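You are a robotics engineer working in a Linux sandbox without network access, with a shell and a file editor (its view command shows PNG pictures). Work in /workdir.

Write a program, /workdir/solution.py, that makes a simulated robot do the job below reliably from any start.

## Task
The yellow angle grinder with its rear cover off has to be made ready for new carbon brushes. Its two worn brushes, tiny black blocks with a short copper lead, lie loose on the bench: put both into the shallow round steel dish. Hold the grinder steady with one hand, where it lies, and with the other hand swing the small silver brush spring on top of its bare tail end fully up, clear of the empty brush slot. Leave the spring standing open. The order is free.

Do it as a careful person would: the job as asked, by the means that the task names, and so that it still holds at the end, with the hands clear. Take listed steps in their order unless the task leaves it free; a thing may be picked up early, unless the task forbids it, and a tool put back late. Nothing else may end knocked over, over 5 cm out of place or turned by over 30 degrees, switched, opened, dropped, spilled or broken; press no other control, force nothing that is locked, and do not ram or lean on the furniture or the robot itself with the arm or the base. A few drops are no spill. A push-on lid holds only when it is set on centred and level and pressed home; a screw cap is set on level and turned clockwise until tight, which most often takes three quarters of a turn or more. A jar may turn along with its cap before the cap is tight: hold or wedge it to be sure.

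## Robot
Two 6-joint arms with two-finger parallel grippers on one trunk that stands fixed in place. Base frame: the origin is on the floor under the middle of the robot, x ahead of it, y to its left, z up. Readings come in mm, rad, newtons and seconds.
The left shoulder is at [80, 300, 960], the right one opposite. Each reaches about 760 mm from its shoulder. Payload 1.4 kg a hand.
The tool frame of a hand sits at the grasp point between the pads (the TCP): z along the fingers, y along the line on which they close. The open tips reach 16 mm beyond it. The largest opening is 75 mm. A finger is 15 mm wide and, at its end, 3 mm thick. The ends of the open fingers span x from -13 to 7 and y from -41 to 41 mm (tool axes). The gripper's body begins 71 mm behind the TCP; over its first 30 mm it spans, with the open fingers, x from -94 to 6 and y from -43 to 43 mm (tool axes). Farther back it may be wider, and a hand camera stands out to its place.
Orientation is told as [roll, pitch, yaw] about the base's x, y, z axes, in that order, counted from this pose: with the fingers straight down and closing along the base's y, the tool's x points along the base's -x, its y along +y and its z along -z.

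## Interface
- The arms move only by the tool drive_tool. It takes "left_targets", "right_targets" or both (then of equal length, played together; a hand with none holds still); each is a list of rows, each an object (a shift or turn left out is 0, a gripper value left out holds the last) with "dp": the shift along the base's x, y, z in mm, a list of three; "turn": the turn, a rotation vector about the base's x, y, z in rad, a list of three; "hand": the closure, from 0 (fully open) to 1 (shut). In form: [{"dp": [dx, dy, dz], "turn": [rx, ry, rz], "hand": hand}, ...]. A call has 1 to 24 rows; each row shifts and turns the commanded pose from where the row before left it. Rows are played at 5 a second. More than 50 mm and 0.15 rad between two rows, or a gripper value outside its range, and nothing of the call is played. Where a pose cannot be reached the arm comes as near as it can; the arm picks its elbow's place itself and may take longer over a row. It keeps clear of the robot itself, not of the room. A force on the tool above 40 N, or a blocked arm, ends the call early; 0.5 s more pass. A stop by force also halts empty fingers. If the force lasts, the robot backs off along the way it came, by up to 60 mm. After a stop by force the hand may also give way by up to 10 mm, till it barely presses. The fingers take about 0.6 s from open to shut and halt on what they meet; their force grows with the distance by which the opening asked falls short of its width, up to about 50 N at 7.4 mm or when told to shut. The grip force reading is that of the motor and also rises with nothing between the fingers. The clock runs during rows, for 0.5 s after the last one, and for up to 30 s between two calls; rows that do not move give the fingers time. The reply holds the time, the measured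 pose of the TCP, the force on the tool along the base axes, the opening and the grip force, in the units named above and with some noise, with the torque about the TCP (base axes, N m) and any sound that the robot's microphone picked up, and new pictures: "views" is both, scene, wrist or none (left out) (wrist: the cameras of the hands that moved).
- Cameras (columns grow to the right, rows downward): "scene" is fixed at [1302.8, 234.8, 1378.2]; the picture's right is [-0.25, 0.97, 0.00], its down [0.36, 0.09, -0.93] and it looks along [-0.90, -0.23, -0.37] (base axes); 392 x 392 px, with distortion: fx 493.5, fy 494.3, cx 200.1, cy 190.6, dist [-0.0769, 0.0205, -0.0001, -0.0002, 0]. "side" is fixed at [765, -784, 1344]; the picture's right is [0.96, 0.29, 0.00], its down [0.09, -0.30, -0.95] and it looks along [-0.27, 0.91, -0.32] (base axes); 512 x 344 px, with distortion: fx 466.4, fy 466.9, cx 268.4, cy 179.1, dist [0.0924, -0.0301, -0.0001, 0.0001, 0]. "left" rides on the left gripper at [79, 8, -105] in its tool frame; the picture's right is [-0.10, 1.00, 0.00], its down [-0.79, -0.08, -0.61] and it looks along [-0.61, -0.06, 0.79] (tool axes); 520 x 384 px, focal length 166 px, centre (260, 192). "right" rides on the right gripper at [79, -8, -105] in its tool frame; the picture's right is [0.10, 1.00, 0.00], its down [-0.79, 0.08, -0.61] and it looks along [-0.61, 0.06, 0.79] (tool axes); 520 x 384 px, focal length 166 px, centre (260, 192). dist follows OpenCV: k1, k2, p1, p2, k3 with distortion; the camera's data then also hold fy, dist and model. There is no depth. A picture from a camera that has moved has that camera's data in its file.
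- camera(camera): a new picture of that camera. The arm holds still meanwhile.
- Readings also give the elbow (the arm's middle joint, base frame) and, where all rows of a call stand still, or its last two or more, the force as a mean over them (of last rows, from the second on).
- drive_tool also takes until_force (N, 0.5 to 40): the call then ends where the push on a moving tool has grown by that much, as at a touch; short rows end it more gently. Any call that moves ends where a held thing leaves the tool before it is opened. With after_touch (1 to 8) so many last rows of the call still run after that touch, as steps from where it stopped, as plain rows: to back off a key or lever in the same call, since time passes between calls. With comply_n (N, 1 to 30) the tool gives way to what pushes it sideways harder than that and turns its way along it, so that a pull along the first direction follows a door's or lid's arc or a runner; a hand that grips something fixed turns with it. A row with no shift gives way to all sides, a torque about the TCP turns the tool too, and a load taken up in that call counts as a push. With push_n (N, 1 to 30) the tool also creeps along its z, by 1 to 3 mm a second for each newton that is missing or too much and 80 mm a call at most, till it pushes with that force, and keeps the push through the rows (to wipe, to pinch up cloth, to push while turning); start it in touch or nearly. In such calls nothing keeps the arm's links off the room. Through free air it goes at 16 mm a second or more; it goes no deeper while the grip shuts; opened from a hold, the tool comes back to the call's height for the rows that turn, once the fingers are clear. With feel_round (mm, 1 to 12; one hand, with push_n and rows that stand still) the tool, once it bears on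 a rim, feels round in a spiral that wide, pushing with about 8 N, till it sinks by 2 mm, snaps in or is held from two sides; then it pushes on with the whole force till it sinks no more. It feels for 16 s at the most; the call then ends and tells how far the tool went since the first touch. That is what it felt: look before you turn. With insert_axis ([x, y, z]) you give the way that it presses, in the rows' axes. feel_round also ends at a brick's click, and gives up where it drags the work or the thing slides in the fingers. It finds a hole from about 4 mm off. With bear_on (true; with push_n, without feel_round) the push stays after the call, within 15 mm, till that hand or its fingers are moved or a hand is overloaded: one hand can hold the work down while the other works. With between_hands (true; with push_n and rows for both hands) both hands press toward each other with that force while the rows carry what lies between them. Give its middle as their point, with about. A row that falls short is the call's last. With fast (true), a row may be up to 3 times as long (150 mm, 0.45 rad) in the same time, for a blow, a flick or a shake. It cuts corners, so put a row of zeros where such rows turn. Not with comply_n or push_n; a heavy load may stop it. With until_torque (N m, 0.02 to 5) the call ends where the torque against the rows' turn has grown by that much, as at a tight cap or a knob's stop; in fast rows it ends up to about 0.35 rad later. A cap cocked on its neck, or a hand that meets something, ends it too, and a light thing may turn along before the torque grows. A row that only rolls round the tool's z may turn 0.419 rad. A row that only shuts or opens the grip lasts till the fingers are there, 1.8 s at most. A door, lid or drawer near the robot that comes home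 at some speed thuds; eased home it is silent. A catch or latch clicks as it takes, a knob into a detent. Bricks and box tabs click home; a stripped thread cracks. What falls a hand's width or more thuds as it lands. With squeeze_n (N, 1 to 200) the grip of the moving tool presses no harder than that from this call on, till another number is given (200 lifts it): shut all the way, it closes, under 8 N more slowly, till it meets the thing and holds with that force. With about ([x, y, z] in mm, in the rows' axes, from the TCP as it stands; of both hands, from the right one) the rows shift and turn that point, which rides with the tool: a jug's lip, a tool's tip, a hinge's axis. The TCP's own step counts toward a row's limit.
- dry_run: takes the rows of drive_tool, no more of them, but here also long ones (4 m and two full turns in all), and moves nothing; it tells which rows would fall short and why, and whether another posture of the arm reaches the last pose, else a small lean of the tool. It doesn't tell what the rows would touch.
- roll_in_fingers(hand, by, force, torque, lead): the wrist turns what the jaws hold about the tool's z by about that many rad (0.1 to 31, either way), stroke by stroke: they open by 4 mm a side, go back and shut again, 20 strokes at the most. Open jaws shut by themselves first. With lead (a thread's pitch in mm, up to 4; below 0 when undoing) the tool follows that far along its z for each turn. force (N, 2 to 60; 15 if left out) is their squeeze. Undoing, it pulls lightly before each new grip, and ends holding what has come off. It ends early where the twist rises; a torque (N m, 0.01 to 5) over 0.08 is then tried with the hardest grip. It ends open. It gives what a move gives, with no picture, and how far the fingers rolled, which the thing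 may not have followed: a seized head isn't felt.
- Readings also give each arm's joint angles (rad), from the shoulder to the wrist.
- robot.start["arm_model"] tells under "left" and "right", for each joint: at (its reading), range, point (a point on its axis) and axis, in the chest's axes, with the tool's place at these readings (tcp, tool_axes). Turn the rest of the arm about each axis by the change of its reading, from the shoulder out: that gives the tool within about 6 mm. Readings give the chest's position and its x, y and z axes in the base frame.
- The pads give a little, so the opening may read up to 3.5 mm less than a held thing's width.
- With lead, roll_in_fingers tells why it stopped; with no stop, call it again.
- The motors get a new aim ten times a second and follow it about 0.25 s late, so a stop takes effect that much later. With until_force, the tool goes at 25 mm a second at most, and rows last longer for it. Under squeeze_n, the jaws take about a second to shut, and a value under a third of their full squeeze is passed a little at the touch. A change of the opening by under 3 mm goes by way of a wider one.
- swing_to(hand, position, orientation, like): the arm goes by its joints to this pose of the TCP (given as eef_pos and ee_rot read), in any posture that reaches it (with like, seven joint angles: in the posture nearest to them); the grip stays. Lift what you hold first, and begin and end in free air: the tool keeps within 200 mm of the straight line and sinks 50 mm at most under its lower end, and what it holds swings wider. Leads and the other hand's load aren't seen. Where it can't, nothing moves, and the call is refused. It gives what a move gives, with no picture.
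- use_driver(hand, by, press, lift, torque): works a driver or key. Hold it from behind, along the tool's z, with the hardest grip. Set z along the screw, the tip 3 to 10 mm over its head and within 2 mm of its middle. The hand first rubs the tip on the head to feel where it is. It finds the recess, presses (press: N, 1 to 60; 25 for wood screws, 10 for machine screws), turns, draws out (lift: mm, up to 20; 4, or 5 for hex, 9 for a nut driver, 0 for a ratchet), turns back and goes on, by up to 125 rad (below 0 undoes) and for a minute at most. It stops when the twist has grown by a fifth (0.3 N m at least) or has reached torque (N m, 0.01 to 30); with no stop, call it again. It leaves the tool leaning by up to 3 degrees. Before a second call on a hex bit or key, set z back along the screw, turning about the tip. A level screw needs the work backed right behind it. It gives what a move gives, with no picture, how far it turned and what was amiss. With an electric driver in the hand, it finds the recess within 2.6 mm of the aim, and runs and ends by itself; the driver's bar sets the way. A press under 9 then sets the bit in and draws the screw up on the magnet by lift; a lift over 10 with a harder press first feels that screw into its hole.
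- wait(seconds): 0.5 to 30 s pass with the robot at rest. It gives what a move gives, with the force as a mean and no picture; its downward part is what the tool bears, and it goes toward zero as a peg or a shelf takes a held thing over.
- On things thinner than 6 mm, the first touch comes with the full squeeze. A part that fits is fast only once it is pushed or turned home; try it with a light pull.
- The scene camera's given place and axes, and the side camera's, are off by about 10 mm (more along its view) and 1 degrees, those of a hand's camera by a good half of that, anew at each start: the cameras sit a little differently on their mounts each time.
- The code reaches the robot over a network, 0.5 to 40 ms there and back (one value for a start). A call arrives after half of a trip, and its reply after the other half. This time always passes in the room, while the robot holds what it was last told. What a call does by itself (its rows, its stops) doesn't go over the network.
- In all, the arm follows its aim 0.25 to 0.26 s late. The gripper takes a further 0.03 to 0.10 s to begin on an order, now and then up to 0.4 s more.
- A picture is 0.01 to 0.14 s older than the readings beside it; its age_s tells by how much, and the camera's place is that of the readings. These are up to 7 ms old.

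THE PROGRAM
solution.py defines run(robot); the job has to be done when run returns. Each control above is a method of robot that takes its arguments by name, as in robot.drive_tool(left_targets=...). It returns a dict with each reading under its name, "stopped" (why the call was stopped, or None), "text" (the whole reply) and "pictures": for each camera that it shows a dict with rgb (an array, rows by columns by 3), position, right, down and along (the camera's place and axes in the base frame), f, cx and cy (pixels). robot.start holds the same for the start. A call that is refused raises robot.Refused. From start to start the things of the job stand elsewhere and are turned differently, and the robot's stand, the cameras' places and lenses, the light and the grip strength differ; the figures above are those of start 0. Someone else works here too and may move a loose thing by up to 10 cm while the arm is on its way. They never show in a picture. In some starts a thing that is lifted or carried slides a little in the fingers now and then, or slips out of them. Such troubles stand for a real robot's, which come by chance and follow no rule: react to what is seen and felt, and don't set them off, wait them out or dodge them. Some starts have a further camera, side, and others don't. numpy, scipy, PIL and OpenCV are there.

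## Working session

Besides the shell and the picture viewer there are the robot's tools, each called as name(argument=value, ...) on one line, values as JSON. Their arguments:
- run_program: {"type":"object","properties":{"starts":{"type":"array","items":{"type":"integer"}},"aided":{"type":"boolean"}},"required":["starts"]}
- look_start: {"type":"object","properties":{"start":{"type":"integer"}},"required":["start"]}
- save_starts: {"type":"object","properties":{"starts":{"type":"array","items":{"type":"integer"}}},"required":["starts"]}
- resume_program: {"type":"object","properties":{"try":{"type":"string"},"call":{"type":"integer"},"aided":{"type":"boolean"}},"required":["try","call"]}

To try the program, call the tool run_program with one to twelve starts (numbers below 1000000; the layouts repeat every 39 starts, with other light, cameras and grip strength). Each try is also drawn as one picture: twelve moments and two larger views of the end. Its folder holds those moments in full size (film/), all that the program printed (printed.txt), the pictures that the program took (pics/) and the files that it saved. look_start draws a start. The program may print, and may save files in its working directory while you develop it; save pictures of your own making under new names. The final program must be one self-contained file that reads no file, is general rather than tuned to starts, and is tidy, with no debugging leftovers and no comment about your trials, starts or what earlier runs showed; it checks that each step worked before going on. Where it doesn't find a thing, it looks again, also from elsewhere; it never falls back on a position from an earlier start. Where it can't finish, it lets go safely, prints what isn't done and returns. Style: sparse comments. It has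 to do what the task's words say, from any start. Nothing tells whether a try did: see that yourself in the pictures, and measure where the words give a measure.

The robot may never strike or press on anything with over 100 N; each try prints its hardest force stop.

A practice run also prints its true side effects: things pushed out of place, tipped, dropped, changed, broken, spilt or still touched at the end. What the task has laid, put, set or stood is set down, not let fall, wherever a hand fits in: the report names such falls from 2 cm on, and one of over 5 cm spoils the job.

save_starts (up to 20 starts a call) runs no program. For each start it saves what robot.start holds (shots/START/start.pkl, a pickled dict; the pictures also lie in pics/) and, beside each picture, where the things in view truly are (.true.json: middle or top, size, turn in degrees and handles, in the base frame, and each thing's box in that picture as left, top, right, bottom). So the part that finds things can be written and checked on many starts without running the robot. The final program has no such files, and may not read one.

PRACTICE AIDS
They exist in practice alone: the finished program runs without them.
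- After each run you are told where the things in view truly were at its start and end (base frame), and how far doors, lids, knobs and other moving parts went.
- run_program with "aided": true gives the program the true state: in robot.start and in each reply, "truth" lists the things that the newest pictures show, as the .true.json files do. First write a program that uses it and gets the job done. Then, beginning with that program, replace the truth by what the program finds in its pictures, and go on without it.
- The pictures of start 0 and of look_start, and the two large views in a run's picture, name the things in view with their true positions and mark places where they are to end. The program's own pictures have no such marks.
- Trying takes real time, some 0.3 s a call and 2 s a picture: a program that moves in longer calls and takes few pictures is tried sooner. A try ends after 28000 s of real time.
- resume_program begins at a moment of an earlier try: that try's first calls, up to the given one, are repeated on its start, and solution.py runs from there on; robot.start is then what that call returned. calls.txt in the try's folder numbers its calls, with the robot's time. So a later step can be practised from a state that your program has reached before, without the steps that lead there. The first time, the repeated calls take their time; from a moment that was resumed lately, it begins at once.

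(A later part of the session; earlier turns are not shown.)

```bash
cd /workdir; tail -25 src/a_core.py; cat src/b_room.py src/c_find.py
```

```text
            np.add.at(normal, track, by_point.transpose(0, 2, 1) @ by_point)
            inverse = sparse.bsr_matrix((np.linalg.inv(normal), np.arange(count), np.arange(count + 1))).tocsr()
            points = blocks(by_point, track, count)
            pull = points.T @ residual
            if step >= 0:
                cameras = blocks(np.concatenate([-by_ray * state[track, 2, None, None], by_ray @ skew(ray)], 2), index, n)
                mixed = cameras.T @ points
                reduced = (cameras.T @ cameras - mixed @ inverse @ mixed.T).toarray()
                prior = np.diag(np.r_[np.tile(self.PLAY, n) ** -2.0, np.zeros(len(self.mean))])
                prior[6 * n:, 6 * n:] = self.information
                away = np.concatenate([v.play for v in views] + [arm.calibration for arm in self.arms])
                away[6 * n:] -= self.mean
                covariance = np.linalg.inv(chain.T @ reduced @ chain + prior)
                change = covariance @ (chain.T @ (cameras.T @ residual - mixed @ (inverse @ pull)) - prior @ away)
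                pull = pull - mixed.T @ (chain @ change)
                for v, d in zip(views, change[:6 * n].reshape(-1, 6)):
                    v.play += d
                for arm, d in zip(self.arms, change[6 * n:].reshape(-1, UNKNOWNS)):
                    arm.calibration += d
            state += (inverse @ pull).reshape(-1, 3)
            state[:, 2] = state[:, 2].clip(-1e-4, 0.04)

        for v in views:
            v.place()
            v.support = int(((index == views.index(v)) & (size < 1)).sum())  #dbg
# ---------------------------------------------------------------- the bench

def sweep_planes(views, area, heights):
    """For each cell the height at which the pictures agree best, and how well they agree there."""
    scores = []
    for height in heights:
        total, squares, count, count_squares = np.zeros((4,) + area.shape, np.float32)
        for view in views:
            image, seen = view.on_plane(view.light, area, height)
            steepness = np.clip(1.5 - area.distance(view.position) / max(view.position[2] - height, 1) / 2, 0, 1)
            weight = cv2.erode(seen.astype(np.uint8), np.ones((7, 7))) * steepness.astype(np.float32)
            detail = area.blur(image, 1.6) - area.blur(image, 6)
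            detail *= weight / np.sqrt(area.blur(detail ** 2, 6) + 1e-5)
            total += detail
            squares += detail ** 2
            count += weight
            count_squares += weight ** 2
        scores.append(area.blur(total ** 2 - squares, 5) / (area.blur(count ** 2 - count_squares, 5) + 1.5))
    scores = np.array(scores)
    best = scores.argmax(0).clip(1, len(heights) - 2)
    below, peak, above = (np.take_along_axis(scores, best[None] + k, 0)[0] for k in (-1, 0, 1))
    between = (above - below) / np.maximum(4 * peak - 2 * above - 2 * below, 1e-6)
    agreement = np.where(scores.max(0) > peak, 0, peak - scores.min(0).clip(0))
    return heights[best] + between.clip(-1, 1) * (heights[1] - heights[0]), agreement


def fit_bench(views, area, heights):
    """The height of the bench in the middle of the area, and its slope."""
    relief, score = sweep_planes(views, area, heights)
    sure = score > 0.25
    if sure.mean() < 0.03:
        raise Failure("the bench is not to be seen")
    relief, design = relief[sure], np.c_[np.ones(sure.sum()), area.xy[sure] - area.xy.mean((0, 1))]
    votes = [(np.abs(relief - height) < 5).sum() for height in heights]
    plane = np.array([heights[np.argmax(votes)], 0, 0])
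    for scale in (6, 5, 4, 3, 2, 2, 1.5, 1.5, 1, 1, 1):
        weight = 1 / (1 + ((design @ plane - relief) / scale) ** 2)
        plane = np.linalg.lstsq(design * weight[:, None], relief * weight, rcond=None)[0]
    return plane[0], plane[1:]


def hand_spheres(arm, opening):
    """Spheres that cover the hand (tool frame: x, y, z, radius), those of the fingers first."""
    finger = np.array([[x, radius, z, radius] for z, radius, edge in FINGER_SECTIONS
                       for x in np.linspace(edge + radius, 7 - radius, 2 + (z < -10))])
    fingers = ((finger + [0, opening / 2, 0, 0])[:, None] * [[1, 1, 1, 1], [1, -1, 1, 1]]).reshape(-1, 4)
    camera = arm.lens()[0]
    rest = [[-44, 0, -125, 40], [*arm.wrist_in_tool, 42], [*(camera + [3, 0, -4]), 17],
            [*(camera - [25, 0, 10]), 11], [*(camera - [50, 0, 15]), 11]]
    return np.vstack([fingers, grid([-74, -44, -14], [-24, 0, 24], [-90], [22]), rest])


class Room:
    """What stands on the bench, and how far the hands are from it."""

    STEP, LEVELS = 4.0, 44

    def __init__(self, views, bench, dish, grinder):
        self.bench, self.dish, self.grinder = bench, dish, grinder
        self.area = Area(*WORKSPACE, self.STEP)
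        fine = Area(*WORKSPACE, self.STEP / 2)
        relief, score = sweep_planes(views, fine, bench + np.arange(-8, 104, 4.0))
        self.bare = fine.blur((score > 0.25) & (np.abs(relief - bench) < 5), 20)[::2, ::2]
        relief = np.where(score > 0.25, relief - bench, 0)
        patches = ndimage.label((relief > 5) & (ndimage.morphological_gradient(relief, 3) < 5))[0]
        solid = ndimage.binary_dilation((patches > 0) & (np.bincount(patches.ravel())[patches] > 35))
        relief = ndimage.maximum_filter(np.where(solid, relief, 0), 2)[::2, ::2][:self.area.shape[0], :self.area.shape[1]]
        yellow = blend(views, lambda v: v.yellow, self.area, bench + 45) > 0.65
        relief = np.maximum(relief, 70 * ndimage.binary_opening(yellow, iterations=3))
        tops = np.dstack([self.area.xy, bench + relief])
        modelled = (self.area.distance(dish) < DISH_RADIUS + 14) | (self.from_grinder(tops) < 22)
        self.relief = np.where(modelled, 0, relief)
        free = self.relief[..., None] < 4 + self.STEP * np.arange(self.LEVELS)
        self.distance = ndimage.distance_transform_edt(free, self.STEP).astype(np.float32)

    def from_grinder(self, points):
        local = (points - self.grinder[:3]) @ grinder_axes(self.grinder[3]) - GRINDER_AXIS
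        x, y, z = np.moveaxis(local, -1, 0)
        distances = [np.maximum(np.hypot(x, z) - radius, np.maximum(a - y, y - b))
                     for a, b, radius in ((-80, 0, 25), (0, 100, 33), (100, 205, 41))]
        return np.min(distances + [np.maximum(np.hypot(x, y - 175) - 64, z + 18)], 0)

    def from_dish(self, points):
        radius, height = np.linalg.norm(points[..., :2] - self.dish[:2], axis=-1), points[..., 2] - self.bench
        wall = np.interp(height, [DISH_FLOOR, DISH_HEIGHT], [DISH_RADIUS - 13, DISH_RADIUS])
        return np.hypot(np.abs(radius - wall), np.maximum(height - DISH_HEIGHT, 0)) - 2

    def from_clutter(self, points):
        cells = (points - [*self.area.corner, self.bench + 4]) / self.STEP
        return ndimage.map_coordinates(self.distance, np.moveaxis(cells, -1, 0), order=1, mode="nearest")

    def on_bench(self, point):
        return ndimage.map_coordinates(self.bare, np.c_[(point[:2] - self.area.corner) / self.STEP], order=0)[0] > 0.15

    def gaps(self, points, allowance=0):
        return np.min([self.from_grinder(points), self.from_dish(points), self.from_clutter(points) + allowance], 0)

    def in_sight(self, target, eyes):
        """Whether nothing stands between the target and each of the eyes."""
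        return self.gaps(target + unit(eyes - target)[:, None] * np.c_[np.arange(24, 110, 6)]).min(1) > 3
# ------------------------------------------------------------ finding things

def climb(score, best, steps, rounds=8, tries=150):
    """Maximise a score, which takes many guesses at once, by ever smaller random steps."""
    rng = np.random.default_rng(0)
    for k in range(rounds):
        guesses = np.vstack([best, best + rng.normal(size=(tries, len(best))) * steps * 0.65 ** k])
        scores = score(guesses)
        best = guesses[scores.argmax()]
    return best, scores.max()


def peaks(image, area, spacing, count):
    """The cells of the highest local maxima."""
    cells = np.argwhere(image == ndimage.maximum_filter(image, int(spacing / area.step) | 1))
    return [tuple(c) for c in cells[np.argsort(-image[tuple(cells.T)])[:count]]]


def blend(views, image, area, height, prior=0.1, treat=lambda plane: plane):
    """The mean of the views' images on a level plane; near and steep views count most."""
    total, weights = 0, prior
    for view in views:
        plane, seen = view.on_plane(image(view), area, height)
        drop = max(view.position[2] - height, 1)
        distance = np.hypot(area.distance(view.position), drop)
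        weight = cv2.erode(seen.astype(np.uint8), np.ones((5, 5))) * drop / distance * (200 / distance) ** 2
        total, weights = total + treat(plane) * weight, weights + weight
    return total / weights


def find_dish(views, area, bench):
    """The middle of the dish's rim, and the share of the rim that shows as an edge."""
    def edges(plane):
        across, along = np.gradient(area.blur(plane, 1.5), area.step)
        slope = across + 1j * along
        return slope ** 2 / (area.blur(np.abs(slope) ** 2, 3) + 1e-4)

    reach = (DISH_RADIUS + 6) // area.step * area.step
    offset = Area([-reach] * 2, [reach] * 2, area.step).xy @ [1, 1j]
    ring = np.exp(-(np.abs(offset) - DISH_RADIUS) ** 2 / 8)
    ring = ring * np.exp(-2j * np.angle(offset)) / ring.sum()
    best = (None, 0)
    for height in bench + DISH_HEIGHT + np.arange(-4, 5, 2):
        score = signal.fftconvolve(blend(views, lambda v: v.light, area, height, treat=edges), ring, "same").real
        if score.max() > best[1]:
            best = np.r_[area.xy.reshape(-1, 2)[score.argmax()], height], score.max()
    return best


def grinder_axes(yaw):
    return Rotation.from_euler("ZX", np.stack([yaw, np.full_like(yaw, GRINDER_TILT)], -1)).as_matrix()


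def on_grinder(pose, points):
    """Points of the grinder's own frame in the room, for one or many poses (x, y, z, yaw)."""
    return np.asarray(points) @ np.swapaxes(grinder_axes(pose[..., 3]), -1, -2) + pose[..., None, :3]


def body_score(views, poses, gap):
    """How well the yellow in the pictures ends at the outline that the grinder's body would have."""
    y, inner, outer = BODY_SECTIONS.T
    middles = on_grinder(poses, np.outer(np.r_[y, BODY_END], [0, 1, 0]) + GRINDER_AXIS)
    axis, total, weights = grinder_axes(poses[:, 3])[:, None, :, 1], 0, 1.0
    for view in views:
        side = np.cross(axis, view.position - middles)
        distance, side = np.linalg.norm(side, axis=-1, keepdims=True), unit(side)
        facing, pairs = np.cross(side, axis), []
        for radius, end in ((inner - gap, -gap), (outer + gap, gap)):
            cosine = np.minimum(radius[:, None] / distance[:, :-1], 1)
            near = middles[:, :-1] + radius[:, None] * cosine * facing[:, :-1]
            wide = radius[:, None] * np.sqrt(1 - cosine ** 2) * side[:, :-1]
            flange = middles[:, -1:] + end * axis + 35 * facing[:, -1:] + np.c_[[-15, -5, 5, 15]] * side[:, -1:]
            pairs.append(np.hstack([near + wide, near - wide, flange]))
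        yellow, seen = view.sample(np.array(pairs), view.yellow)
        weight = seen.all(0) * (200 / np.linalg.norm(pairs[0] - view.position, axis=-1)) ** 2
        total, weights = total + weight * (yellow[0] - yellow[1]), weights + weight
    return (total / weights).mean(1)


def find_grinder(views, area, bench):
    """The pose of the grinder by its yellow body, and how well it fits."""
    yellow = area.blur(blend(views, lambda v: v.yellow, area, bench + 55), 15)
    fits = []
    for cell in peaks(yellow, area, 80, 4):
        along, yaw = grid([20, 50, 80, 110], np.arange(-np.pi, np.pi, 0.2)).T
        guesses = np.c_[np.r_[area.xy[cell], bench + POST_HEIGHT] - along[:, None] * heading(yaw + np.pi / 2), yaw]
        for guess in guesses[np.argsort(-body_score(views, guesses, 14))[:4]]:
            fits.append(climb(lambda poses: body_score(views, poses, 10), guess, [12, 12, 0, 0.12], 4, 60))
    pose = max(fits, key=lambda fit: fit[1])[0]
    return climb(lambda poses: body_score(views, poses, 2.5), pose, [4, 4, 2, 0.04])


def tail_score(views, poses, patches):
    """How well the red in the pictures correlates with that of patches on the tail."""
    points = [grid(np.arange(x0, x1, 1.2), np.arange(y0, y1, 1.2), [z], [red]) for x0, x1, y0, y1, z, red in patches]
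    points, expected = np.hsplit(np.vstack(points), [3])
    total = 0
    for view in views:
        red, seen = view.sample(on_grinder(poses, points), np.sqrt(view.rgb[..., 0], dtype=np.float32))
        count = seen.sum(1, keepdims=True) + 1e-6
        a, b = (seen * (v - (v * seen).sum(1, keepdims=True) / count) for v in (red, expected.T))
        total = total + (a * b).sum(1) / np.sqrt((a * a).sum(1) * (b * b).sum(1) + 1e-6) * seen.mean(1)
    return total / len(views)


def fit_tail(views, pose, doubt=5.0):
    """The grinder's pose from close pictures of its brush holder, and how well the holder fits."""
    pose = climb(lambda poses: tail_score(views, poses, TAIL_PATCHES), pose, [doubt, doubt, 2, 0], 5, 400)[0]
    return climb(lambda poses: tail_score(views, poses, HOLDER_PATCHES), pose, [0.8, 0.8, 0.8, 0], 6)


def spring_angle(views, pose):
    """How far the spring stands open, by the silver line of its arm, and how clearly that line shows."""
    angles = np.radians(np.arange(-6.0, 87))
    out, across = heading(SPRING_SHUT + angles)[:, None], heading(SPRING_SHUT + angles + np.pi / 2)[:, None]
    line, total = out * np.c_[np.arange(4.5, SPRING_LENGTH, 0.7)] + SPRING_LEVEL * UP, 0
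    for view in views:
        own = climb(lambda poses: tail_score([view], poses, HOLDER_PATCHES), pose, [0.7, 0.7, 0, 0], 5, 60)[0]
        (middle, *beside), seen = view.sample(on_grinder(own, np.array([line + k * across for k in (0, -1.6, 1.6)])),
                                              np.log(view.rgb[..., 2] + np.float32(25)))
        total = total + (seen.all(0) * (middle - np.max(beside, 0))).mean(1)
    return angles[total.argmax()], total.max() / len(views)


def spots(image, area, size, reach, rank):
    """How far the image stands out from a ring round each cell, of which the highest rank - 1 places may be taken."""
    image = area.blur(image, size)
    shifts = np.round(reach * heading(np.arange(12) * np.pi / 6)[:, :2] / area.step)
    ring = np.sort([ndimage.shift(image, shift, order=0, mode="nearest") for shift in shifts], 0)
    return image - ring[-rank].clip(0)


def find_brushes(views, area, bench, count=8):
    """Places where a brass terminal shows beside a carbon block, as (score, terminal), the best first."""
    heights = bench + np.arange(2, 17, 1.5)
    brass = np.array([spots(blend(views, lambda v: v.contrast["brass"], area, h, 0.2), area, 1, 8, 1) for h in heights])
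    carbon = spots(blend(views, lambda v: v.contrast["carbon"], area, bench + 2.5, 0.2), area, 1.5, 11, 2)
    alone = (1.1 - 1.5 * area.blur(blend(views, lambda v: v.yellow, area, bench + 10), 12)).clip(0.2, 1)
    found = []
    for cell in peaks(brass.max(0), area, 18, 8 * count):
        column, block = brass[(...,) + cell], carbon[area.distance(area.xy[cell]) < 14].max()
        score = np.sqrt(max(column.max(), 0) * max(block, 0)) * alone[cell]
        found.append((score, np.r_[area.xy[cell], heights[column.argmax()]]))
    return sorted(found, key=lambda f: -f[0])[:count]


def placed(poses, points):
    """Points of a thing in the room, for one or many poses (x, y, z, yaw, pitch, roll)."""
    return points @ np.swapaxes(Rotation.from_euler("ZYX", poses[..., 3:]).as_matrix(), -1, -2) + poses[..., None, :3]


def brush_score(views, poses, form):
    """How well the pictures show a brush of this form at the poses."""
    def shown(points, image):
        values, seen = map(np.array, zip(*(view.sample(placed(poses, points), image(view)) for view in views)))
        return np.where(seen, values, np.nan)

    middle, half_size, lead = map(np.array, form)
    block = np.nan_to_num(np.fmin.reduce(shown(box(middle, half_size - 0.5, 1.7), lambda v: v.foreign)) - 0.75).mean(1)
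    terminal = shown(box(0, TERMINAL_HALF_SIZE - 0.4, 1.3), lambda v: v.contrast["brass"] + 0.5 * v.foreign)
    copper = shown(polyline(lead), lambda v: v.contrast["copper"])
    return (block * (0.6 + half_size.prod() / 70) + np.nan_to_num(terminal).mean((0, 2))
            + 2.5 * np.nan_to_num(copper).mean((0, 2)))


def carve(views, points):
    """How surely each point is solid: in no picture does the bench show behind it."""
    foreign, seen = map(np.array, zip(*(view.sample(points, view.foreign) for view in views)))
    return np.where(seen, foreign, 1).min(0) * (seen.sum(0) >= 2)


class Brush:
    """A brush as fitted to close pictures, how much the thing is like one, and the solid points of things near it."""

    def __init__(self, views, place, bench):
        self.brass, terminal = find_brushes(views, Area(place - 30, place + 30, 0.5), bench, 3)[0]
        points = box(np.r_[terminal[:2], bench + 10], [25, 25, 8.75], 1.25)
        solid = carve(views, points)
        near = (solid > 0.6) & (np.linalg.norm(points - terminal, axis=1) < 3.5)
        self._fit(views, points[near].mean(0) if near.sum() > 8 else terminal, bench)
        distance, raised = cKDTree(self.points).query(points)[0], points[:, 2] > self.floor + 2.5
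        self.others = points[(solid > 0.95) & (distance > 3.5) & raised]

        # Other things have brass tabs too, but on a bulky body and with no copper lead.
        shell = raised & (np.abs(distance - 5) < 1.5) & (np.linalg.norm(points - self.grips[1], axis=1) < 12)
        bulk = (solid[shell] > 0.6).sum() / max(shell.sum(), 1)
        lead = points[np.abs(np.linalg.norm(points - self.terminal, axis=1) - 4.7) < 2.3]
        copper = np.sort([view.shows(lead, "copper") for view in views], 0)[-2].max()
        golden = np.median([view.shows(box(self.terminal, [1.2] * 3, 1.2), "gold").mean() for view in views])
        block = carve(views, box(self.grips[1], [1.5] * 3, 1.5)).mean()
        signs = golden / 0.2, block / 0.7, copper / 0.08, (0.06 + 1.2 * min(copper, 0.33) - bulk) / 0.12
        self.likeness = self.brass * np.clip(min(signs), 0, 1) ** 2
        self.doubtful = self.brass > 0.16 and golden > 0.15 and bulk < 0.4 and self.likeness < 0.34
        print("[%.2f bulk %.2f copper %.2f block %.2f] gold %.2f" % (self.brass, bulk, copper, block, golden), end=" ")  #dbg

        # Where a brush leans on something, only its terminal can be told from that thing.
        self.leaning = bulk > 0.1
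        if self.leaning:
            self.grips, self.points = self.grips[[0, 0]], box(self.terminal, TERMINAL_HALF_SIZE, 2)
            self.others = points[(solid > 0.95) & (np.linalg.norm(points - self.terminal, axis=1) > 4.5) & raised]

    def _fit(self, views, terminal, bench):
        angles = np.arange(24) * np.pi / 12
        rests = np.vstack([grid(angles, angles, [0]), grid(angles, [0], [-np.pi / 2, np.pi / 2])])
        fits = []
        for form in BRUSH_FORMS:
            middle, half_size, lead = form
            outline = np.vstack([box(0, TERMINAL_HALF_SIZE, 4), box(middle, half_size, 3),
                                 polyline(lead) + [0, 0.8, 0], polyline(lead) - [0, 0.8, 0]])
            poses = np.c_[np.tile(terminal, (len(rests), 1)), rests]
            afloat = np.abs(placed(poses, outline)[..., 2].min(1) - bench)
            poses = poses[afloat <= max(7, afloat.min())]
            for pose in poses[np.argsort(0.17 * (poses[:, 4] != 0) - brush_score(views, poses, form))[:3]]:
                pose, fit = climb(lambda p: brush_score(views, p, form), pose, [0.7, 0.7, 0.7, 0.1, 0, 0], 5, 60)
                fits.append((fit - 0.17 * (pose[4] != 0), pose, form, outline))
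        _, self.pose, self.form, outline = max(fits, key=lambda fit: fit[0])
        self.terminal, self.points = self.pose[:3], placed(self.pose, outline)
        self.grips = placed(self.pose, np.array([[0, 0, 0], self.form[0]]))
        self.floor = (2 * self.points[:, 2].min() + bench) / 3

    def sight(self, view):
        """How far from its place the brush shows, across the line of sight, and how clearly."""
        along = unit(self.terminal - view.position)
        side = unit(np.cross(along, view.rotation[:, 1]))
        across = np.c_[[side, np.cross(along, side)], np.zeros((2, 3))]

        def score(shifts):
            return brush_score([view], self.pose + shifts @ across, self.form)

        shifts = grid(np.arange(-6, 6.1), np.arange(-6, 6.1))
        shift, fit = climb(score, shifts[score(shifts).argmax()], 0.5, 4, 40)
        return shift @ across[:, :3], fit


def count_terminals(views, dish, bench):
    """The number of brass terminals that show in the dish."""
    points = grid(np.arange(-66.0, 67), np.arange(-66.0, 67), np.arange(1, 20, 1.5))
    points = points[np.hypot(*points.T[:2]) < 66] + [*dish[:2], bench + DISH_FLOOR]
    blurs = [1.1 * view.f / np.linalg.norm(view.position - dish) for view in views]
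    brass = np.array([np.multiply(*view.sample(points, cv2.GaussianBlur(view.contrast["gold"], (0, 0), blur)))
                      for view, blur in zip(views, blurs)])
    for count in range(2):
        score = (brass.mean(0) + np.sort(brass, 0)[-2]) / 2
        print("%.2f" % score.max(), (points[score.argmax()] - dish).round(), end=" ")  #dbg
        if score.max() < 0.18:
            return count
        best = points[score.argmax()]
        for values, view in zip(brass, views):
            values[np.linalg.norm(np.cross(points - best, unit(best - view.position)), axis=1) < 7] = 0
    return 2
```

```bash
cd /workdir; cat src/d_rig.py src/e_map.py src/h_run.py; ls runs/074_start345 runs/074_start345/pics | head -30; ls runs/074_start345/pics | wc -l; cat runs/074_start34*/printed.txt
```

```text
# ------------------------------------------------------------ moving the arms

class Rig:
    """Moves the arms in the calibrated frame and takes their pictures."""

    EASE = np.array([1, 0.2, 1, 1.5, 1, 0]) ** 2
    TRAIL = np.radians([[-0.2, -0.65, -0.45, -0.15, -0.4, -0.3], [0.15, 0.7, 0, 0.45, 0.25, 0.3]])
    SLACK = np.radians([0.15, 0, 0.05, 0.15, 0.15, 0])

    def __init__(self, robot):
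        self.robot = robot
        self.arms = self.right, self.left = Arm(robot.start, "right"), Arm(robot.start, "left")
        self.survey = Survey(self.arms)
        self.reply, self.room = robot.start, None
        self.rng = np.random.default_rng(0)

    def other(self, arm):
        return self.left if arm is self.right else self.right

    def take_arm(self, cost):
        """The arm with the least cost, once the other one is out of its way."""
        arm = min(self.arms, key=cost)
        self.park(self.other(arm))
        return arm

    def park(self, arm):
        for _ in range(3):
            if np.array_equal(arm.aim, arm.home) or self.travel(arm, arm.home):
                return
        raise Failure("the %s arm is blocked" % arm.name)

    def drive(self, arm, aims, opening=None, rest=1, **options):
        """Play a path of motor angles; return whether it ran to its end."""
        poses = [arm.forward(q)[:2] for q in [arm.aim, *aims]]
        rows = [{"dp": (b[0] - a[0]).tolist(), "turn": turn_vector(b[1] @ a[1].T).tolist()}
                for a, b in zip(poses, poses[1:])]
        rows += [{"dp": [0, 0, 0]} for _ in range(rest)]
        if opening is not None:
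            rows[0]["hand"] = float(np.clip(1 - opening / MAX_OPENING, 0, 1))
            arm.gripping = opening == 0
        for k in range(0, len(rows), 24):
            self.reply = self.robot.drive_tool(**{arm.name + "_targets": rows[k:k + 24]}, **options)
            self.right.read(self.reply)
            self.left.read(self.reply)
            if self.reply["stopped"] or "out of reach" in self.reply["text"]:
                arm.aim = arm.q.copy()
                return False
        if len(aims):
            arm.aim = np.array(aims[-1])
        return True

    def sweep(self, arm, *stations, step=35.0, **options):
        """Go through these motor angles along straight lines in joint space, in rows of at most that step."""
        aims = [arm.aim]
        for q in stations:
            for n in range(1, 400):
                leg = np.linspace(aims[-1], q, n + 1)
                poses = [arm.forward(a)[:2] for a in leg]
                if all(np.linalg.norm(b[0] - a[0]) < step and np.linalg.norm(turn_vector(b[1] @ a[1].T)) < 0.13
                       for a, b in zip(poses, poses[1:])):
                    break
            aims.extend(leg[1:])
        return self.drive(arm, aims[1:], **options)

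    def clearances(self, arm, position, rotation, opening, allowance=0):
        """For each tool pose and each sphere of the hand and forearm, its gap to the things and to the bench.

        The fingers may come closer by the allowance to what the relief shows, which may be their own target.
        """
        def spheres(of, at, axes, width):
            hand = hand_spheres(of, width)
            wrist = at + axes @ of.wrist_in_tool
            forearm = wrist[..., None, :] + np.c_[[50, 110]] * unit(of.points[1] + 60 * UP - wrist)[..., None, :]
            centres = at[..., None, :] + hand[:, :3] @ np.swapaxes(axes, -1, -2)
            return np.concatenate([centres, forearm], -2), np.r_[hand[:, 3], 36, 36]

        centres, radii = spheres(arm, position, rotation, opening)
        partner = self.other(arm)
        gaps = self.room.gaps(centres, allowance * np.interp(np.arange(len(radii)), [20, FINGER_SPHERES], [1, 0]))
        for centre, radius in zip(*spheres(partner, *partner.pose(), partner.opening)):
            if radius > 8:
                gaps = np.minimum(gaps, np.linalg.norm(centres - centre, axis=-1) - radius - 5)
        return gaps - radii, centres[..., 2] - self.room.bench - radii

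    def clearance(self, arm, position, rotation, opening=MAX_OPENING):
        return np.minimum(*self.clearances(arm, position, rotation, opening)).min(-1)

    def travel(self, arm, q, opening=None):
        """Go to these motor angles, up and over whatever is in the way."""
        def gap(a, b):
            poses = [arm.pose(x) for x in np.linspace(a, b, 2 + int(np.abs(a - b).max() / 0.04))]
            return self.clearance(arm, *map(np.array, zip(*poses)), max(arm.opening, opening or 0)).min()

        def lowest(a, b):
            for angle in np.arange(0, 0.6, 0.02):
                if gap(arm.raised(a, angle), arm.raised(b, angle)) > TRAVEL_GAP:
                    return arm.raised(a, angle), arm.raised(b, angle)
            raise Failure("there is no free way for the %s arm" % arm.name)

        start, end = lowest(lowest(arm.aim, arm.aim)[0], lowest(q, q)[0])
        return ((np.array_equal(start, arm.aim) or self.sweep(arm, start, step=16, rest=0))
                and self.sweep(arm, end, opening=opening, rest=2 * np.array_equal(end, q))
                and (np.array_equal(end, q) or self.sweep(arm, q, step=12, rest=2)))

    def glide(self, arm, position, rotation, step=8.0, onward=False, **options):
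        """Go to a nearby pose along a straight line, leading each joint by what its friction takes.

        Onward from another glide, the joints that keep their direction keep the lead that they have shown to need.
        """
        start, axes = arm.pose()
        shares = np.linspace(0, 1, 2 + int(np.linalg.norm(position - start) / step))[1:]
        swing = turn_vector(rotation @ axes.T)
        aims, margins = zip(*(arm.inverse(start + s * (position - start), turn(s * swing) @ axes) for s in shares))
        change = aims[-1] - arm.q
        way = np.sign(change) * (np.abs(change) > np.radians(0.2))
        keep = (way == 0) | onward & (way == arm.way)
        lead = np.where(keep, arm.aim - arm.q, np.where(way > 0, self.TRAIL[1], self.TRAIL[0]))
        arm.way = np.where(way == 0, arm.way, way)
        return min(margins) > -0.03 and self.sweep(arm, *(aims + lead), **{"rest": 2, **options})

    def nudge(self, arm, shift, point, **options):
        """Shift a point of the tool a little, sparing the joints that stick most."""
        position, rotation, points, axes = arm.forward(arm.true_angles(arm.q))
        jacobian = np.cross(axes, position + rotation @ point - points).T
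        change = 0.7 * self.EASE * (jacobian.T @ np.linalg.solve(jacobian * self.EASE @ jacobian.T + 300 * np.eye(3), shift))
        way = np.sign(change) * (np.abs(change) > np.radians(0.08))
        slack = np.clip(self.SLACK - way * (arm.aim - arm.q), 0, np.radians(0.3))
        return self.sweep(arm, arm.aim + change + way * slack, step=6, **options)

    def settle(self, arm, target, point, tolerance=1.0):
        """Bring a point of the tool onto a nearby target; return how far off it stays."""
        sizes = [np.inf] * 4
        for _ in range(20):
            error = target - arm.locate(point)
            sizes.append(np.linalg.norm(error))
            stuck = min(sizes[-4:]) > max(4, sizes[-5] - 1)
            if sizes[-1] < tolerance * max(1, len(sizes) / 12) or stuck or not self.nudge(arm, error * min(1, 8 / sizes[-1]), point):
                break
        return np.linalg.norm(target - arm.locate(point))

    def look(self, arm):
        """Take a picture once the arm has come to rest."""
        for _ in range(4):
            before = arm.q
            self.drive(arm, [])
            if np.abs(arm.q - before).max() < 0.006:
                break
        view = View(arm, self.robot.camera(camera=arm.name)["pictures"][arm.name])
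        self.survey.add(view)
        return view

    def angles(self, arm, point, count):
        """A wide choice of the tool's azimuth, lean and roll for work at this point."""
        return self.rng.uniform([-1.1, 0, -2.2], [1.1, 1.5, 2.2], (count, 3)) + [arm.azimuth(point), 0, 0]

    def strain(self, arm, position, rotation, opening, allowance, comfort):
        """A cost that grows near the arm's limits and near obstacles."""
        q, margin = arm.inverse(position, rotation)
        cost, k = BARRED * (2 - 10 * margin), margin > -0.05
        things, bench = self.clearances(arm, position[k], rotation[k], opening, allowance)
        gap = np.minimum(things.min(1), bench[:, FINGER_SPHERES:].min(1))
        beyond = np.maximum(-10 * margin[k], -gap / 20)
        cost[k] = (1.5 * (0.9 - q[k, 2]).clip(0) ** 2 + 0.3 * (1 - margin[k] / 0.1).clip(0)
                   + 2 * (1 - gap / comfort).clip(0) ** 2 + BARRED * (beyond > 0) * (1 + beyond))
        return cost

    def vantage(self, arm, target, directions, distances, extent, steepness, bias):
        """Motor angles for a close, open view of the target from a direction unlike the given ones."""
        n, rng = 12000, self.rng
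        elevation = np.arcsin(rng.uniform(np.sin(steepness), 1, n))[:, None]
        direction = heading(rng.uniform(-np.pi, np.pi, n)) * np.cos(elevation) + UP * np.sin(elevation)
        distance = rng.uniform(*distances, n)
        rotation = attitude(*self.angles(arm, target, n).T)
        place, lens = arm.lens()
        position = target + direction * distance[:, None] - rotation @ place
        q, margin = arm.inverse(position, rotation)
        local = -np.einsum("ni,nij->nj", direction, rotation @ lens)
        depth = np.maximum(local[:, 2], 0.01)
        pixels = local[:, :2] / depth[:, None] * arm.focal + arm.centre
        room_in_picture = ndimage.distance_transform_edt(np.pad(arm.free_mask(arm.opening), 1))
        room_in_picture = ndimage.map_coordinates(room_in_picture, pixels.T[::-1] + 1, order=0)
        good = np.nonzero((margin > 0.04) & (room_in_picture > extent * arm.focal / distance / depth ** 1.5))[0]
        good = good[self.clearance(arm, position[good], rotation[good], arm.opening) > 24]
        good = good[self.room.in_sight(target, target + direction[good])]
        if not len(good):
            return None, None
        novelty = np.min([np.linalg.norm(direction - d, axis=1) for d in directions] + [np.full(n, 0.65)], 0)
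        cost = np.log(distance * depth ** 0.5) - 2.5 * novelty + 0.08 * np.abs(q - arm.q).max(1) - direction @ bias
        best = good[cost[good].argmin()]
        return arm.inverse(position[best], rotation[best])[0], direction[best]

    def inspect(self, arm, target, count, distances, extent, steepness=0.6, bias=(0, 0, 0)):
        """Take pictures of the target from several sides."""
        views, directions = [], []
        for _ in range(count):
            q, direction = self.vantage(arm, target, directions, distances, extent, steepness, bias)
            if q is not None and self.travel(arm, q):
                views.append(self.look(arm))
                directions.append(direction)
        self.survey.solve()
        return views
# ----------------------------------------------------------- mapping the room

def raise_hands(rig):
    """Bring both hands up from in front of the bench."""
    for arm in rig.arms:
        x, y, z = arm.position
        for place, lean in (([x, y, 980], 0.1), ([x, y, 1030], 0.3), ([x + 30, y, 1120], 0.8)):
            if place[2] > z and not rig.sweep(arm, arm.inverse(np.array(place), attitude(0, lean))[0], rest=0):
                raise Failure("the %s arm is blocked" % arm.name)


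def look_round(rig, further):
    for arm, side in ((rig.left, -1), (rig.right, 1)):
        for bearing, reach, height, swing, lean, roll in LOOKS:
            place = np.r_[arm.points[0][:2], height] + reach * heading(side * (bearing + further))
            q, margin = arm.inverse(place, attitude(side * (bearing + further + swing), lean, side * roll))
            if margin > 0 and rig.sweep(arm, q, rest=2):
                rig.look(arm)
                arm.home = q


def measure_bench(survey):
    """Calibrate the arms and return the height of the bench."""
    corners = (350, -450), (850, 450)
    survey.solve(12, 10)
    for arm in survey.arms:
        survey.sight_fingers(arm)
    survey.solve(2)
    height = fit_bench(survey.views, Area(*corners, 3), np.arange(840.0, 1000, 4))[0]
    height, slope = fit_bench(survey.views, Area(*corners, 2), height + np.arange(-14, 15, 2))
    survey.level(slope)
    survey.solve()
    return fit_bench(survey.views, Area(*corners, 2), height + np.arange(-14, 15, 2))[0]


def map_room(rig):
    raise_hands(rig)
    views = rig.survey.views
    for further in (0, -0.25, 0.15):
        look_round(rig, further)
        try:
            bench = measure_bench(rig.survey)
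        except Failure:
            continue
        dish, dish_fit = find_dish(views, Area(*WORKSPACE, 2), bench)
        grinder, grinder_fit = find_grinder(views, Area(*WORKSPACE, 5), bench)
        print("map", bench, dish, dish_fit, grinder, grinder_fit)  #dbg
        if dish_fit > 0.35 and grinder_fit > 0.3:
            rig.room = Room(views, bench, dish, grinder)
            return
    raise Failure("the dish and the grinder are not both to be seen")
# ------------------------------------------------------------------- the job

def withdraw(rig):
    for arm in rig.arms:
        rig.park(arm)


def run(robot):
    rig = Rig(robot)
    MARK("start", rig)  #dbg
    for step, undone in ((map_room, "the brushes and the spring are untouched"),
                         (stow_brushes, "the brushes are not both in the dish"),
                         (open_spring, "the spring does not stand fully open"),
                         (withdraw, "the hands are not both back at rest")):
        try:
            step(rig)
        except (Failure, robot.Refused) as reason:
            print("Not done: %s (%s)." % (undone, reason))
            if rig.room is None:
                return
        MARK(step.__name__)  #dbg
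runs/074_start345:
calls.txt
film
film.png
pics
printed.txt
solution.py

runs/074_start345/pics:
000_left.json
000_left.png
000_right.json
000_right.png
000_scene.json
000_scene.png
000_side.json
000_side.png
010_left.json
010_left.png
014_left.json
014_left.png
017_left.json
017_left.png
021_left.json
021_left.png
024_left.json
024_left.png
028_left.json
028_left.png
032_left.json
128
```

```bash
cd /workdir; cat src/f_brush.py
```

```text
# --------------------------------------------------------------- the brushes

def evolve(rng, cost, plans, steps):
    """The cheapest plan that is bred from these over some generations, and its cost."""
    for k in range(9):
        costs = cost(plans)
        best = plans[np.argsort(costs)[:max(80 - 10 * k, 10)]]
        children = best[np.arange(1200) % len(best)] + rng.normal(size=(1200, len(steps))) * steps * 0.75 ** k
        plans = np.vstack([best, children])
    return best[:1], costs.min()


def hover_point(target, rotation):
    return target - 45 * rotation[..., 2] + 4 * UP


def pinch_risk(brush, position, rotation, opening):
    """Roughly the chance that a pinch fails, for many tool poses and openings."""
    def in_tool(points):
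        x, y, z = np.moveaxis((points - position[:, None]) @ rotation, -1, 0)
        slanted = np.interp(z, [-20, 0, 13, TIP_END], [33, 13, 7, TIP_HALF_WIDTH])
        return np.min([TIP_END - z, 6.7 - x, 0.9 * (x + slanted)], 0), np.abs(y), z

    half, tilt = opening[:, None] / 2, np.abs(rotation[:, 2, 1:2])
    # The terminal or the block has to lie well between the pads; a tilted hand gets at nothing that is low.
    depth, aside, _ = in_tool(brush.grips)
    low = np.interp(brush.grips[:, 2] - brush.floor, [2.5, 9], [1.6, 0.05])
    risk = (0.11 * np.logaddexp(0, 2 - depth) + 0.003 * aside ** 2 + low * tilt ** 2).min(1)

    depth, aside, z = in_tool(brush.points)
    struck = (np.min([aside - half, half + 4 - aside, depth], 0) / 4 + 0.75).clip(0, 1)
    risk += 0.035 * (struck ** 2 * (TIP_END + 1 - z).clip(0, 6)).max(1)
    # A finger that closes onto a far end of the brush first tips it over.
    risk += 0.001 * ((depth / 5 + 1).clip(0, 1) * (aside - 5).clip(0) ** 2).max(1)

    depth, aside, _ = in_tool(brush.others[::2])
    risk += 0.25 * np.log1p(((np.minimum(depth, half + 4 - aside) / 2 + 0.75).clip(0, 1).sum(1) / 15) ** 2)

    corners = np.abs(rotation[:, 2, 0]) * TIP_HALF_WIDTH + tilt[:, 0] * (opening / 2 + FINGERTIP_THICKNESS)
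    lowest = position[:, 2] + rotation[:, 2, 2] * (TIP_END - 0.5) - corners - brush.floor
    return risk + 0.02 * np.logaddexp(0, -lowest) ** 3


def plan_pinch(rig, arm, brush):
    """The cost of the best pinch; where its pinch point goes, the tool's axes, and the opening to approach with."""
    def unpack(plans):
        return plans[:, :3], attitude(*plans[:, 3:6].T), plans[:, 6].clip(*PINCH_OPENINGS)

    def cost(plans):
        target, rotation, opening = unpack(plans)
        position = target - rotation @ PINCH_POINT
        hover = hover_point(position, rotation)
        strain = np.maximum(*(rig.strain(arm, p, rotation, PINCH_OPENINGS[1], 18, 16) for p in (position, hover)))
        hidden = ~rig.room.in_sight(brush.terminal, hover + rotation @ arm.lens()[0])
        return pinch_risk(brush, position, rotation, opening) + 0.1 * strain + 0.3 * hidden

    count, rng = 100000, rig.rng
    plans = np.c_[brush.grips[rng.integers(0, 2, count)] + rng.normal(0, 2, (count, 3)),
                  rig.angles(arm, brush.terminal, count), rng.uniform(*PINCH_OPENINGS, count)]
    target, rotation, _ = unpack(plans)
    position = target - rotation @ PINCH_POINT
    spheres = hand_spheres(arm, 0)[FINGER_SPHERES:]
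    gap = (position[:, 2:] + rotation[:, 2] @ spheres[:, :3].T - spheres[:, 3]).min(1) - brush.floor
    leeway = np.minimum(arm.inverse(position, rotation)[1], gap / 200).clip(max=0.05)
    best, least = evolve(rng, cost, plans[np.argsort(-leeway, kind="stable")[:6000]], [1.5, 1.5, 1.5, 0.12, 0.08, 0.15, 2.5])
    target, rotation, opening = (part[0] for part in unpack(best))
    position = target - rotation @ PINCH_POINT  #dbg
    print("pinch cost %.2f lean %.2f tilt %.2f open %.0f bend %.2f" % (least, best[0, 4], rotation[2, 1], opening, arm.inverse(position, rotation)[0][2]),  #dbg
          "gap %.1f" % np.minimum(*rig.clearances(arm, position, rotation, 15))[FINGER_SPHERES:].min(), (brush.terminal - target) @ rotation, "others", len(brush.others))  #dbg
    return least, (target, rotation, opening)


def plan_drag(rig, arm, brush):
    """The cost of the best drag; the tool's pose over the brush, the lower fingertip in the tool, and the stroke."""
    middle = np.r_[(brush.grips[1] + brush.points.mean(0))[:2] / 2, brush.floor]
    height = brush.points[:, 2].max() - brush.floor + 3
    corners = grid([-94, 6], [-43, 43], [-68])

    def unpack(plans):
        rotation, beyond = attitude(*plans[:, :3].T), plans[:, 3:]
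        outward = unit(rotation[:, :, 2] * [1, 1, 0])
        tip = np.sign(rotation[:, 2, 1:2]) * [0, -DRAG_OPENING / 2 - FINGERTIP_THICKNESS, 0] + TIP_END * UP
        position = middle + beyond * outward + height * UP - np.einsum("nij,nj->ni", rotation, tip)
        return position, rotation, tip, -DRAG_STROKE * outward

    def cost(plans):
        position, rotation, _, stroke = unpack(plans)
        strain = np.maximum(*(rig.strain(arm, p, rotation, DRAG_OPENING, 18, 16) for p in (position, position + stroke)))
        way = middle + 8 * UP + stroke[:, None] * np.c_[[0.4, 0.6, 0.8, 1]]
        crowded = (1 - rig.room.gaps(way).min(1) / 25).clip(0)
        grounded = (1 - (position[:, 2] + (rotation[:, 2] @ corners.T).min(1) - brush.floor) / 14).clip(0)
        return (strain + 1.5 * crowded ** 2 + 4 * grounded ** 2 + (plans[:, 3] / 17 - 1) ** 2
                + rotation[:, 2, 0] ** 2 + 2 * (plans[:, 1] - 0.75) ** 2)

    plans = np.c_[rig.angles(arm, middle, 8000), rig.rng.uniform(3, 17, 8000)]
    best, least = evolve(rig.rng, cost, plans, [0.12, 0.08, 0.15, 2])
    position, rotation, tip, stroke = (part[0] for part in unpack(best))  #dbg
    print("drag cost %.2f reach %.0f" % (least, arm.reach(middle)), (best[0] - [arm.azimuth(middle), 0, 0, 0]).round(2).tolist(), "bend %.2f" % arm.inverse(position, rotation)[0][2],  #dbg
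          "gap %.1f" % np.minimum(*rig.clearances(arm, position, rotation, DRAG_OPENING))[FINGER_SPHERES:].min())  #dbg
    return least, [part[0] for part in unpack(best)]


def drag_brush(rig, arm, position, rotation, tip, stroke):
    """Lay a finger over the far side of a brush and draw it nearer."""
    if rig.travel(arm, arm.raised(arm.inverse(position, rotation)[0], 0.04), opening=DRAG_OPENING):
        rig.glide(arm, position + 5 * UP, rotation, step=3)
        rig.settle(arm, position + rotation @ tip + 3 * UP, tip, 2.5)
        print("over", arm.pose()[0] - position, end=" ")  #dbg
        # Pressed on by the wrist alone, the fingertip does not slide outward.
        bow = DRAG_BOW * arm.signs[3] * np.eye(6)[3]
        rig.sweep(arm, *(arm.inverse(position + k * stroke, rotation)[0] + bow for k in np.linspace(0, 1, 7)), step=4)
        print("dragged", arm.locate(tip) - position - rotation @ tip, arm.force, np.degrees(arm.aim - arm.q))  #dbg
        rig.sweep(arm, arm.raised(arm.q, 0.06), step=10)


def pick_brush(rig, arm, brush, planned, rotation, opening):
    """Pinch the brush and lift it; return the pose of the pinch, or None if nothing is held."""
    back, offset = -rotation[:, 2], rotation @ PINCH_POINT
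    hover = hover_point(planned, rotation)
    # A stretched arm jitters when it is corrected, so it advances in strokes that never turn back.
    stretched = back[2] < 0.54

    def advance(point, tolerance, onward=stretched):
        if not rig.glide(arm, point - offset, rotation, step=3, onward=onward):
            return np.inf
        return rig.settle(arm, point, PINCH_POINT, tolerance)

    def grasp(point):
        for rise in (0, 2, 3.5):
            if advance(point + rise * UP, 2 if stretched else 1.2) > 2.7:
                break
            print((arm.locate(PINCH_POINT) - point) @ rotation, end=" ")  #dbg
            for squeeze in (5, 15):
                rig.drive(arm, [], opening=0, rest=6, squeeze_n=squeeze)
            print("shut", arm.opening, end=" ")  #dbg
            too_much = brush.leaning and arm.opening > TERMINAL_WIDTH and rise < 3
            if holds_brush(arm) and not too_much:
                return True
            rig.drive(arm, [], opening=opening, rest=4)
            if not too_much:
                break
        return False

    if not rig.travel(arm, arm.inverse(hover - offset, rotation)[0], opening=opening):
        return None
    shift, clarity = brush.sight(rig.look(arm))
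    print("sight", shift, "%.2f" % clarity, end=" ")  #dbg
    target, held = planned + shift * (clarity > 0.7), False
    if advance(target + 28 * back, 5, False) < 8:
        if clarity < 0.7:
            shift, clarity = brush.sight(rig.look(arm))
            print(shift, "%.2f" % clarity, end=" ")  #dbg
            target = planned + shift
        if clarity > 0.7 and advance(target + 12 * back, 4 if stretched else 1.5) < 5:
            shift, clarity = brush.sight(rig.look(arm))
            print(shift, "%.2f" % clarity, (arm.locate(PINCH_POINT) - target - 12 * back) @ rotation, end=" ")  #dbg
            if clarity > 0.7:
                target += 0.7 * (planned + shift - target)
            held = grasp(target)
    rig.glide(arm, target + 20 * back + 22 * UP - offset, rotation, step=5)
    print("lifted", arm.opening)  #dbg
    return (target, rotation) if held and holds_brush(arm) else None


def holds_brush(arm):
    return arm.gripping and 1.2 < arm.opening < RELEASE_OPENING + 3


def plan_release(rig, arm, taken):
    """A place just over the dish's floor, apart from the taken ones, and tool axes that reach it."""
    room, count = rig.room, 60000
    radius, bearing, extra = rig.rng.uniform([0, 0, -25], [40, 2 * np.pi, 25], (count, 3)).T
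    target = np.r_[room.dish[:2], room.bench] + radius[:, None] * heading(bearing) + np.outer(RELEASE_HEIGHT + extra.clip(0), UP)
    rotation = attitude(*rig.angles(arm, room.dish, count).T)
    cost = rig.strain(arm, target - rotation @ PINCH_POINT, rotation, RELEASE_OPENING, 0, 10)
    cost += 0.2 * (radius / 36) ** 2 + (extra.clip(0) / 12) ** 2 + 0.03 * np.linalg.norm(rotation - arm.pose()[1], axis=(1, 2)) ** 2
    for offset in taken:
        cost += (1 - np.linalg.norm((target - room.dish - offset)[:, :2], axis=1) / 35).clip(0) ** 2 * 3
    if cost.min() > BARRED:
        raise Failure("the dish is out of reach")
    k = cost.argmin()
    position = target - rotation @ PINCH_POINT  #dbg
    print("release cost %.2f lean %.2f tilt %.2f bend %.2f" % (cost[k], np.arccos(-rotation[k, 2, 2]), rotation[k, 2, 1], arm.inverse(position[k], rotation[k])[0][2]),  #dbg
          "gap %.1f" % rig.clearances(arm, position[k], rotation[k], RELEASE_OPENING)[0].min(), target[k] - room.dish+[0,0,room.dish[2]-room.bench])  #dbg
    return target[k], rotation[k]


def track_dish(room, views, doubt, reach=130):
    """Follow the dish if it shows farther from its place than these pictures can err; return whether it shows."""
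    dish, fit = find_dish(views, Area(room.dish - reach, room.dish + reach, 2), room.bench)
    print("dish", dish - room.dish if fit > 0.3 else "", "%.2f" % fit, end=" ")  #dbg
    if fit > 0.3 and np.hypot(*(dish - room.dish)[:2]) > doubt:
        room.dish = dish
    return fit > 0.3


def inspect_dish(rig, arm):
    room = rig.room
    for distances, extent, reach in (((120, 300), 60, 130), ((200, 380), 120, 200), ((200, 380), 120, 400)):
        views = rig.inspect(arm, np.r_[room.dish[:2], room.bench + DISH_FLOOR], 3, distances, extent, steepness=0.8)
        if len(views) > 1 and track_dish(room, views, 3, reach):
            return views
    raise Failure("the dish is not to be seen")


def set_down(rig, arm, target, rotation):
    """Lower the pinched brush from above onto the target and let go of it."""
    position = target - rotation @ PINCH_POINT
    above = arm.raised(arm.inverse(position, rotation)[0], 0.1)
    rig.glide(arm, position + 8 * UP, rotation)
    rig.glide(arm, position, rotation, step=4)
    rig.settle(arm, target, PINCH_POINT, 2.5)
    print("down", arm.locate(PINCH_POINT) - target, arm.opening)  #dbg
    rig.drive(arm, [], opening=max(RELEASE_OPENING, arm.opening + 5), rest=4)
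    rig.glide(arm, position + 15 * UP, rotation, step=5, opening=RELEASE_OPENING + 9)
    rig.sweep(arm, above, step=10)


def carry_to_dish(rig, arm, taken):
    """Set the pinched brush down in the dish; return False if it is lost on the way."""
    room = rig.room
    for doubt in (8, 12, 16, 20):
        dish = room.dish
        target, rotation = plan_release(rig, arm, taken)
        arrived = rig.travel(arm, arm.raised(arm.inverse(target - rotation @ PINCH_POINT, rotation)[0], 0.1))
        if not holds_brush(arm):
            return False
        if arrived and track_dish(room, [rig.look(arm)], doubt) and room.dish is dish:
            set_down(rig, arm, target, rotation)
            taken.append(target - dish)
            return True
        inspect_dish(rig, arm)
    raise Failure("the hand does not get over the dish")


class Search:
    """Leads to brushes on the bench: spots to look at closely, and regions to look over for such spots."""

    def __init__(self, rig):
        self.rig, self.leads, self.refuted, self.looks = rig, [], [], 0
        (x0, y0), (x1, y1) = WORKSPACE
        for arm, corners in ((rig.right, ((x0, y0), (x1, 100))), (rig.left, ((x0, -100), (x1, y1)))):
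            self.add_spots([view for view in rig.survey.views if view.arm is arm], Area(*corners, 1.25))
        for place in grid(np.arange(x0 + 120, x1 - 100, 170), np.arange(y0 + 120, y1, 170), [rig.room.bench]):
            if rig.room.on_bench(place):
                self.leads.append((0.2 - np.linalg.norm(place - rig.room.dish) / 8000, place, True))

    def add_spots(self, views, area):
        room = self.rig.room
        for score, terminal in find_brushes(views, area, room.bench, 10):
            score *= 1 if room.on_bench(terminal) else 0.4
            score *= 1 if room.gaps(np.r_[terminal[:2], room.bench + 12][None])[0] > 4 else 0.6
            score *= 0.5 ** sum(np.linalg.norm(terminal - places, axis=1).min() < 15 for places in self.refuted)
            known = [k for k, (_, place, wide) in enumerate(self.leads) if not wide and np.linalg.norm(terminal - place) < 15]
            if known:
                score = max(score, self.leads.pop(known[0])[0])
            if score > 0.15 and np.hypot(*(terminal - room.dish)[:2]) > DISH_RADIUS - 10:
                self.leads.append((score, terminal, False))

    def follow(self, place, wide):
        """Look here before anywhere else."""
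        self.leads.append((1, np.r_[place[:2], self.rig.room.bench], wide))

    def next_brush(self):
        """The arm to use, and the brush."""
        rig, room = self.rig, self.rig.room
        while self.leads and self.looks < 40:
            self.looks += 1
            self.leads.sort(key=lambda lead: lead[0])
            promise, place, wide = self.leads.pop()
            arm = rig.take_arm(lambda a: max(a.reach(place), a.reach(room.dish) - 45))
            views = rig.inspect(arm, place, *((4, (150, 320), 100, 0.8) if wide else (3, (80, 260), 30)))
            print("\nlead %.2f" % promise, place.round(), wide, arm.name, len(views), end=" ")  #dbg
            if len(views) < 2:
                continue
            track_dish(room, views, 18)
            if wide:
                self.add_spots(views, Area(place - 170, place + 170, 1))
                continue
            brush = Brush(views, place, room.bench)
            aside = np.hypot(*(brush.terminal - place)[:2]) > 18
            if brush.doubtful or aside and brush.likeness > 0.08:
                views += rig.inspect(arm, brush.terminal, 2, (80, 260), 30)
                brush = Brush(views, brush.terminal if aside else place, room.bench)
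            print("close %.2f" % brush.likeness, brush.terminal - place, "wu"[brush.form[1][2] > 3], np.degrees(brush.pose[3:]).round())  #dbg
            KEEP(views, place, brush.likeness, brush.terminal)  #dbg
            if brush.likeness > 0.22:
                if np.hypot(*(brush.terminal - place)[:2]) > 12:
                    self.leads.append((promise / 2, place, False))
                return arm, brush
            self.refuted.append((place, brush.terminal))
            if promise == 1 or promise > 0.27 and brush.brass < 0.2:
                self.leads.append((0.26, place, True))
        raise Failure("no further brush is to be seen")


def stow_brushes(rig):
    search, taken, carried, stowed, drags = Search(rig), [], 0, 0, 0
    for _ in range(18):
        arm, brush = search.next_brush()
        cost, plan = plan_pinch(rig, arm, brush)
        if cost > 0.25 + 0.05 * drags and drags < 6:
            drag_cost, drag = plan_drag(rig, arm, brush)
            if drag_cost < (0.85 if cost < 1 else 1.6):
                drag_brush(rig, arm, *drag)
                drags += 1
                search.follow(brush.terminal, False)
                search.follow(brush.terminal + 0.85 * drag[-1], False)
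                continue
        if cost > 1:
            continue
        pinch = pick_brush(rig, arm, brush, *plan)
        if pinch is None:
            search.follow(brush.terminal, False)
            continue
        carried += 1
        try:
            carry_to_dish(rig, arm, taken)
        finally:
            if holds_brush(arm) and rig.travel(arm, arm.raised(arm.inverse(pinch[0] - pinch[1] @ PINCH_POINT, pinch[1])[0], 0.1)):
                set_down(rig, arm, *pinch)
        last = arm.locate(PINCH_POINT)
        for _ in range(2):
            count = count_terminals(inspect_dish(rig, arm), rig.room.dish, rig.room.bench)
            if count > stowed:
                break
        else:
            search.follow(last, True)
        stowed = min(count, carried)
        if stowed >= 2:
            return
    raise Failure("a brush cannot be picked up")
```

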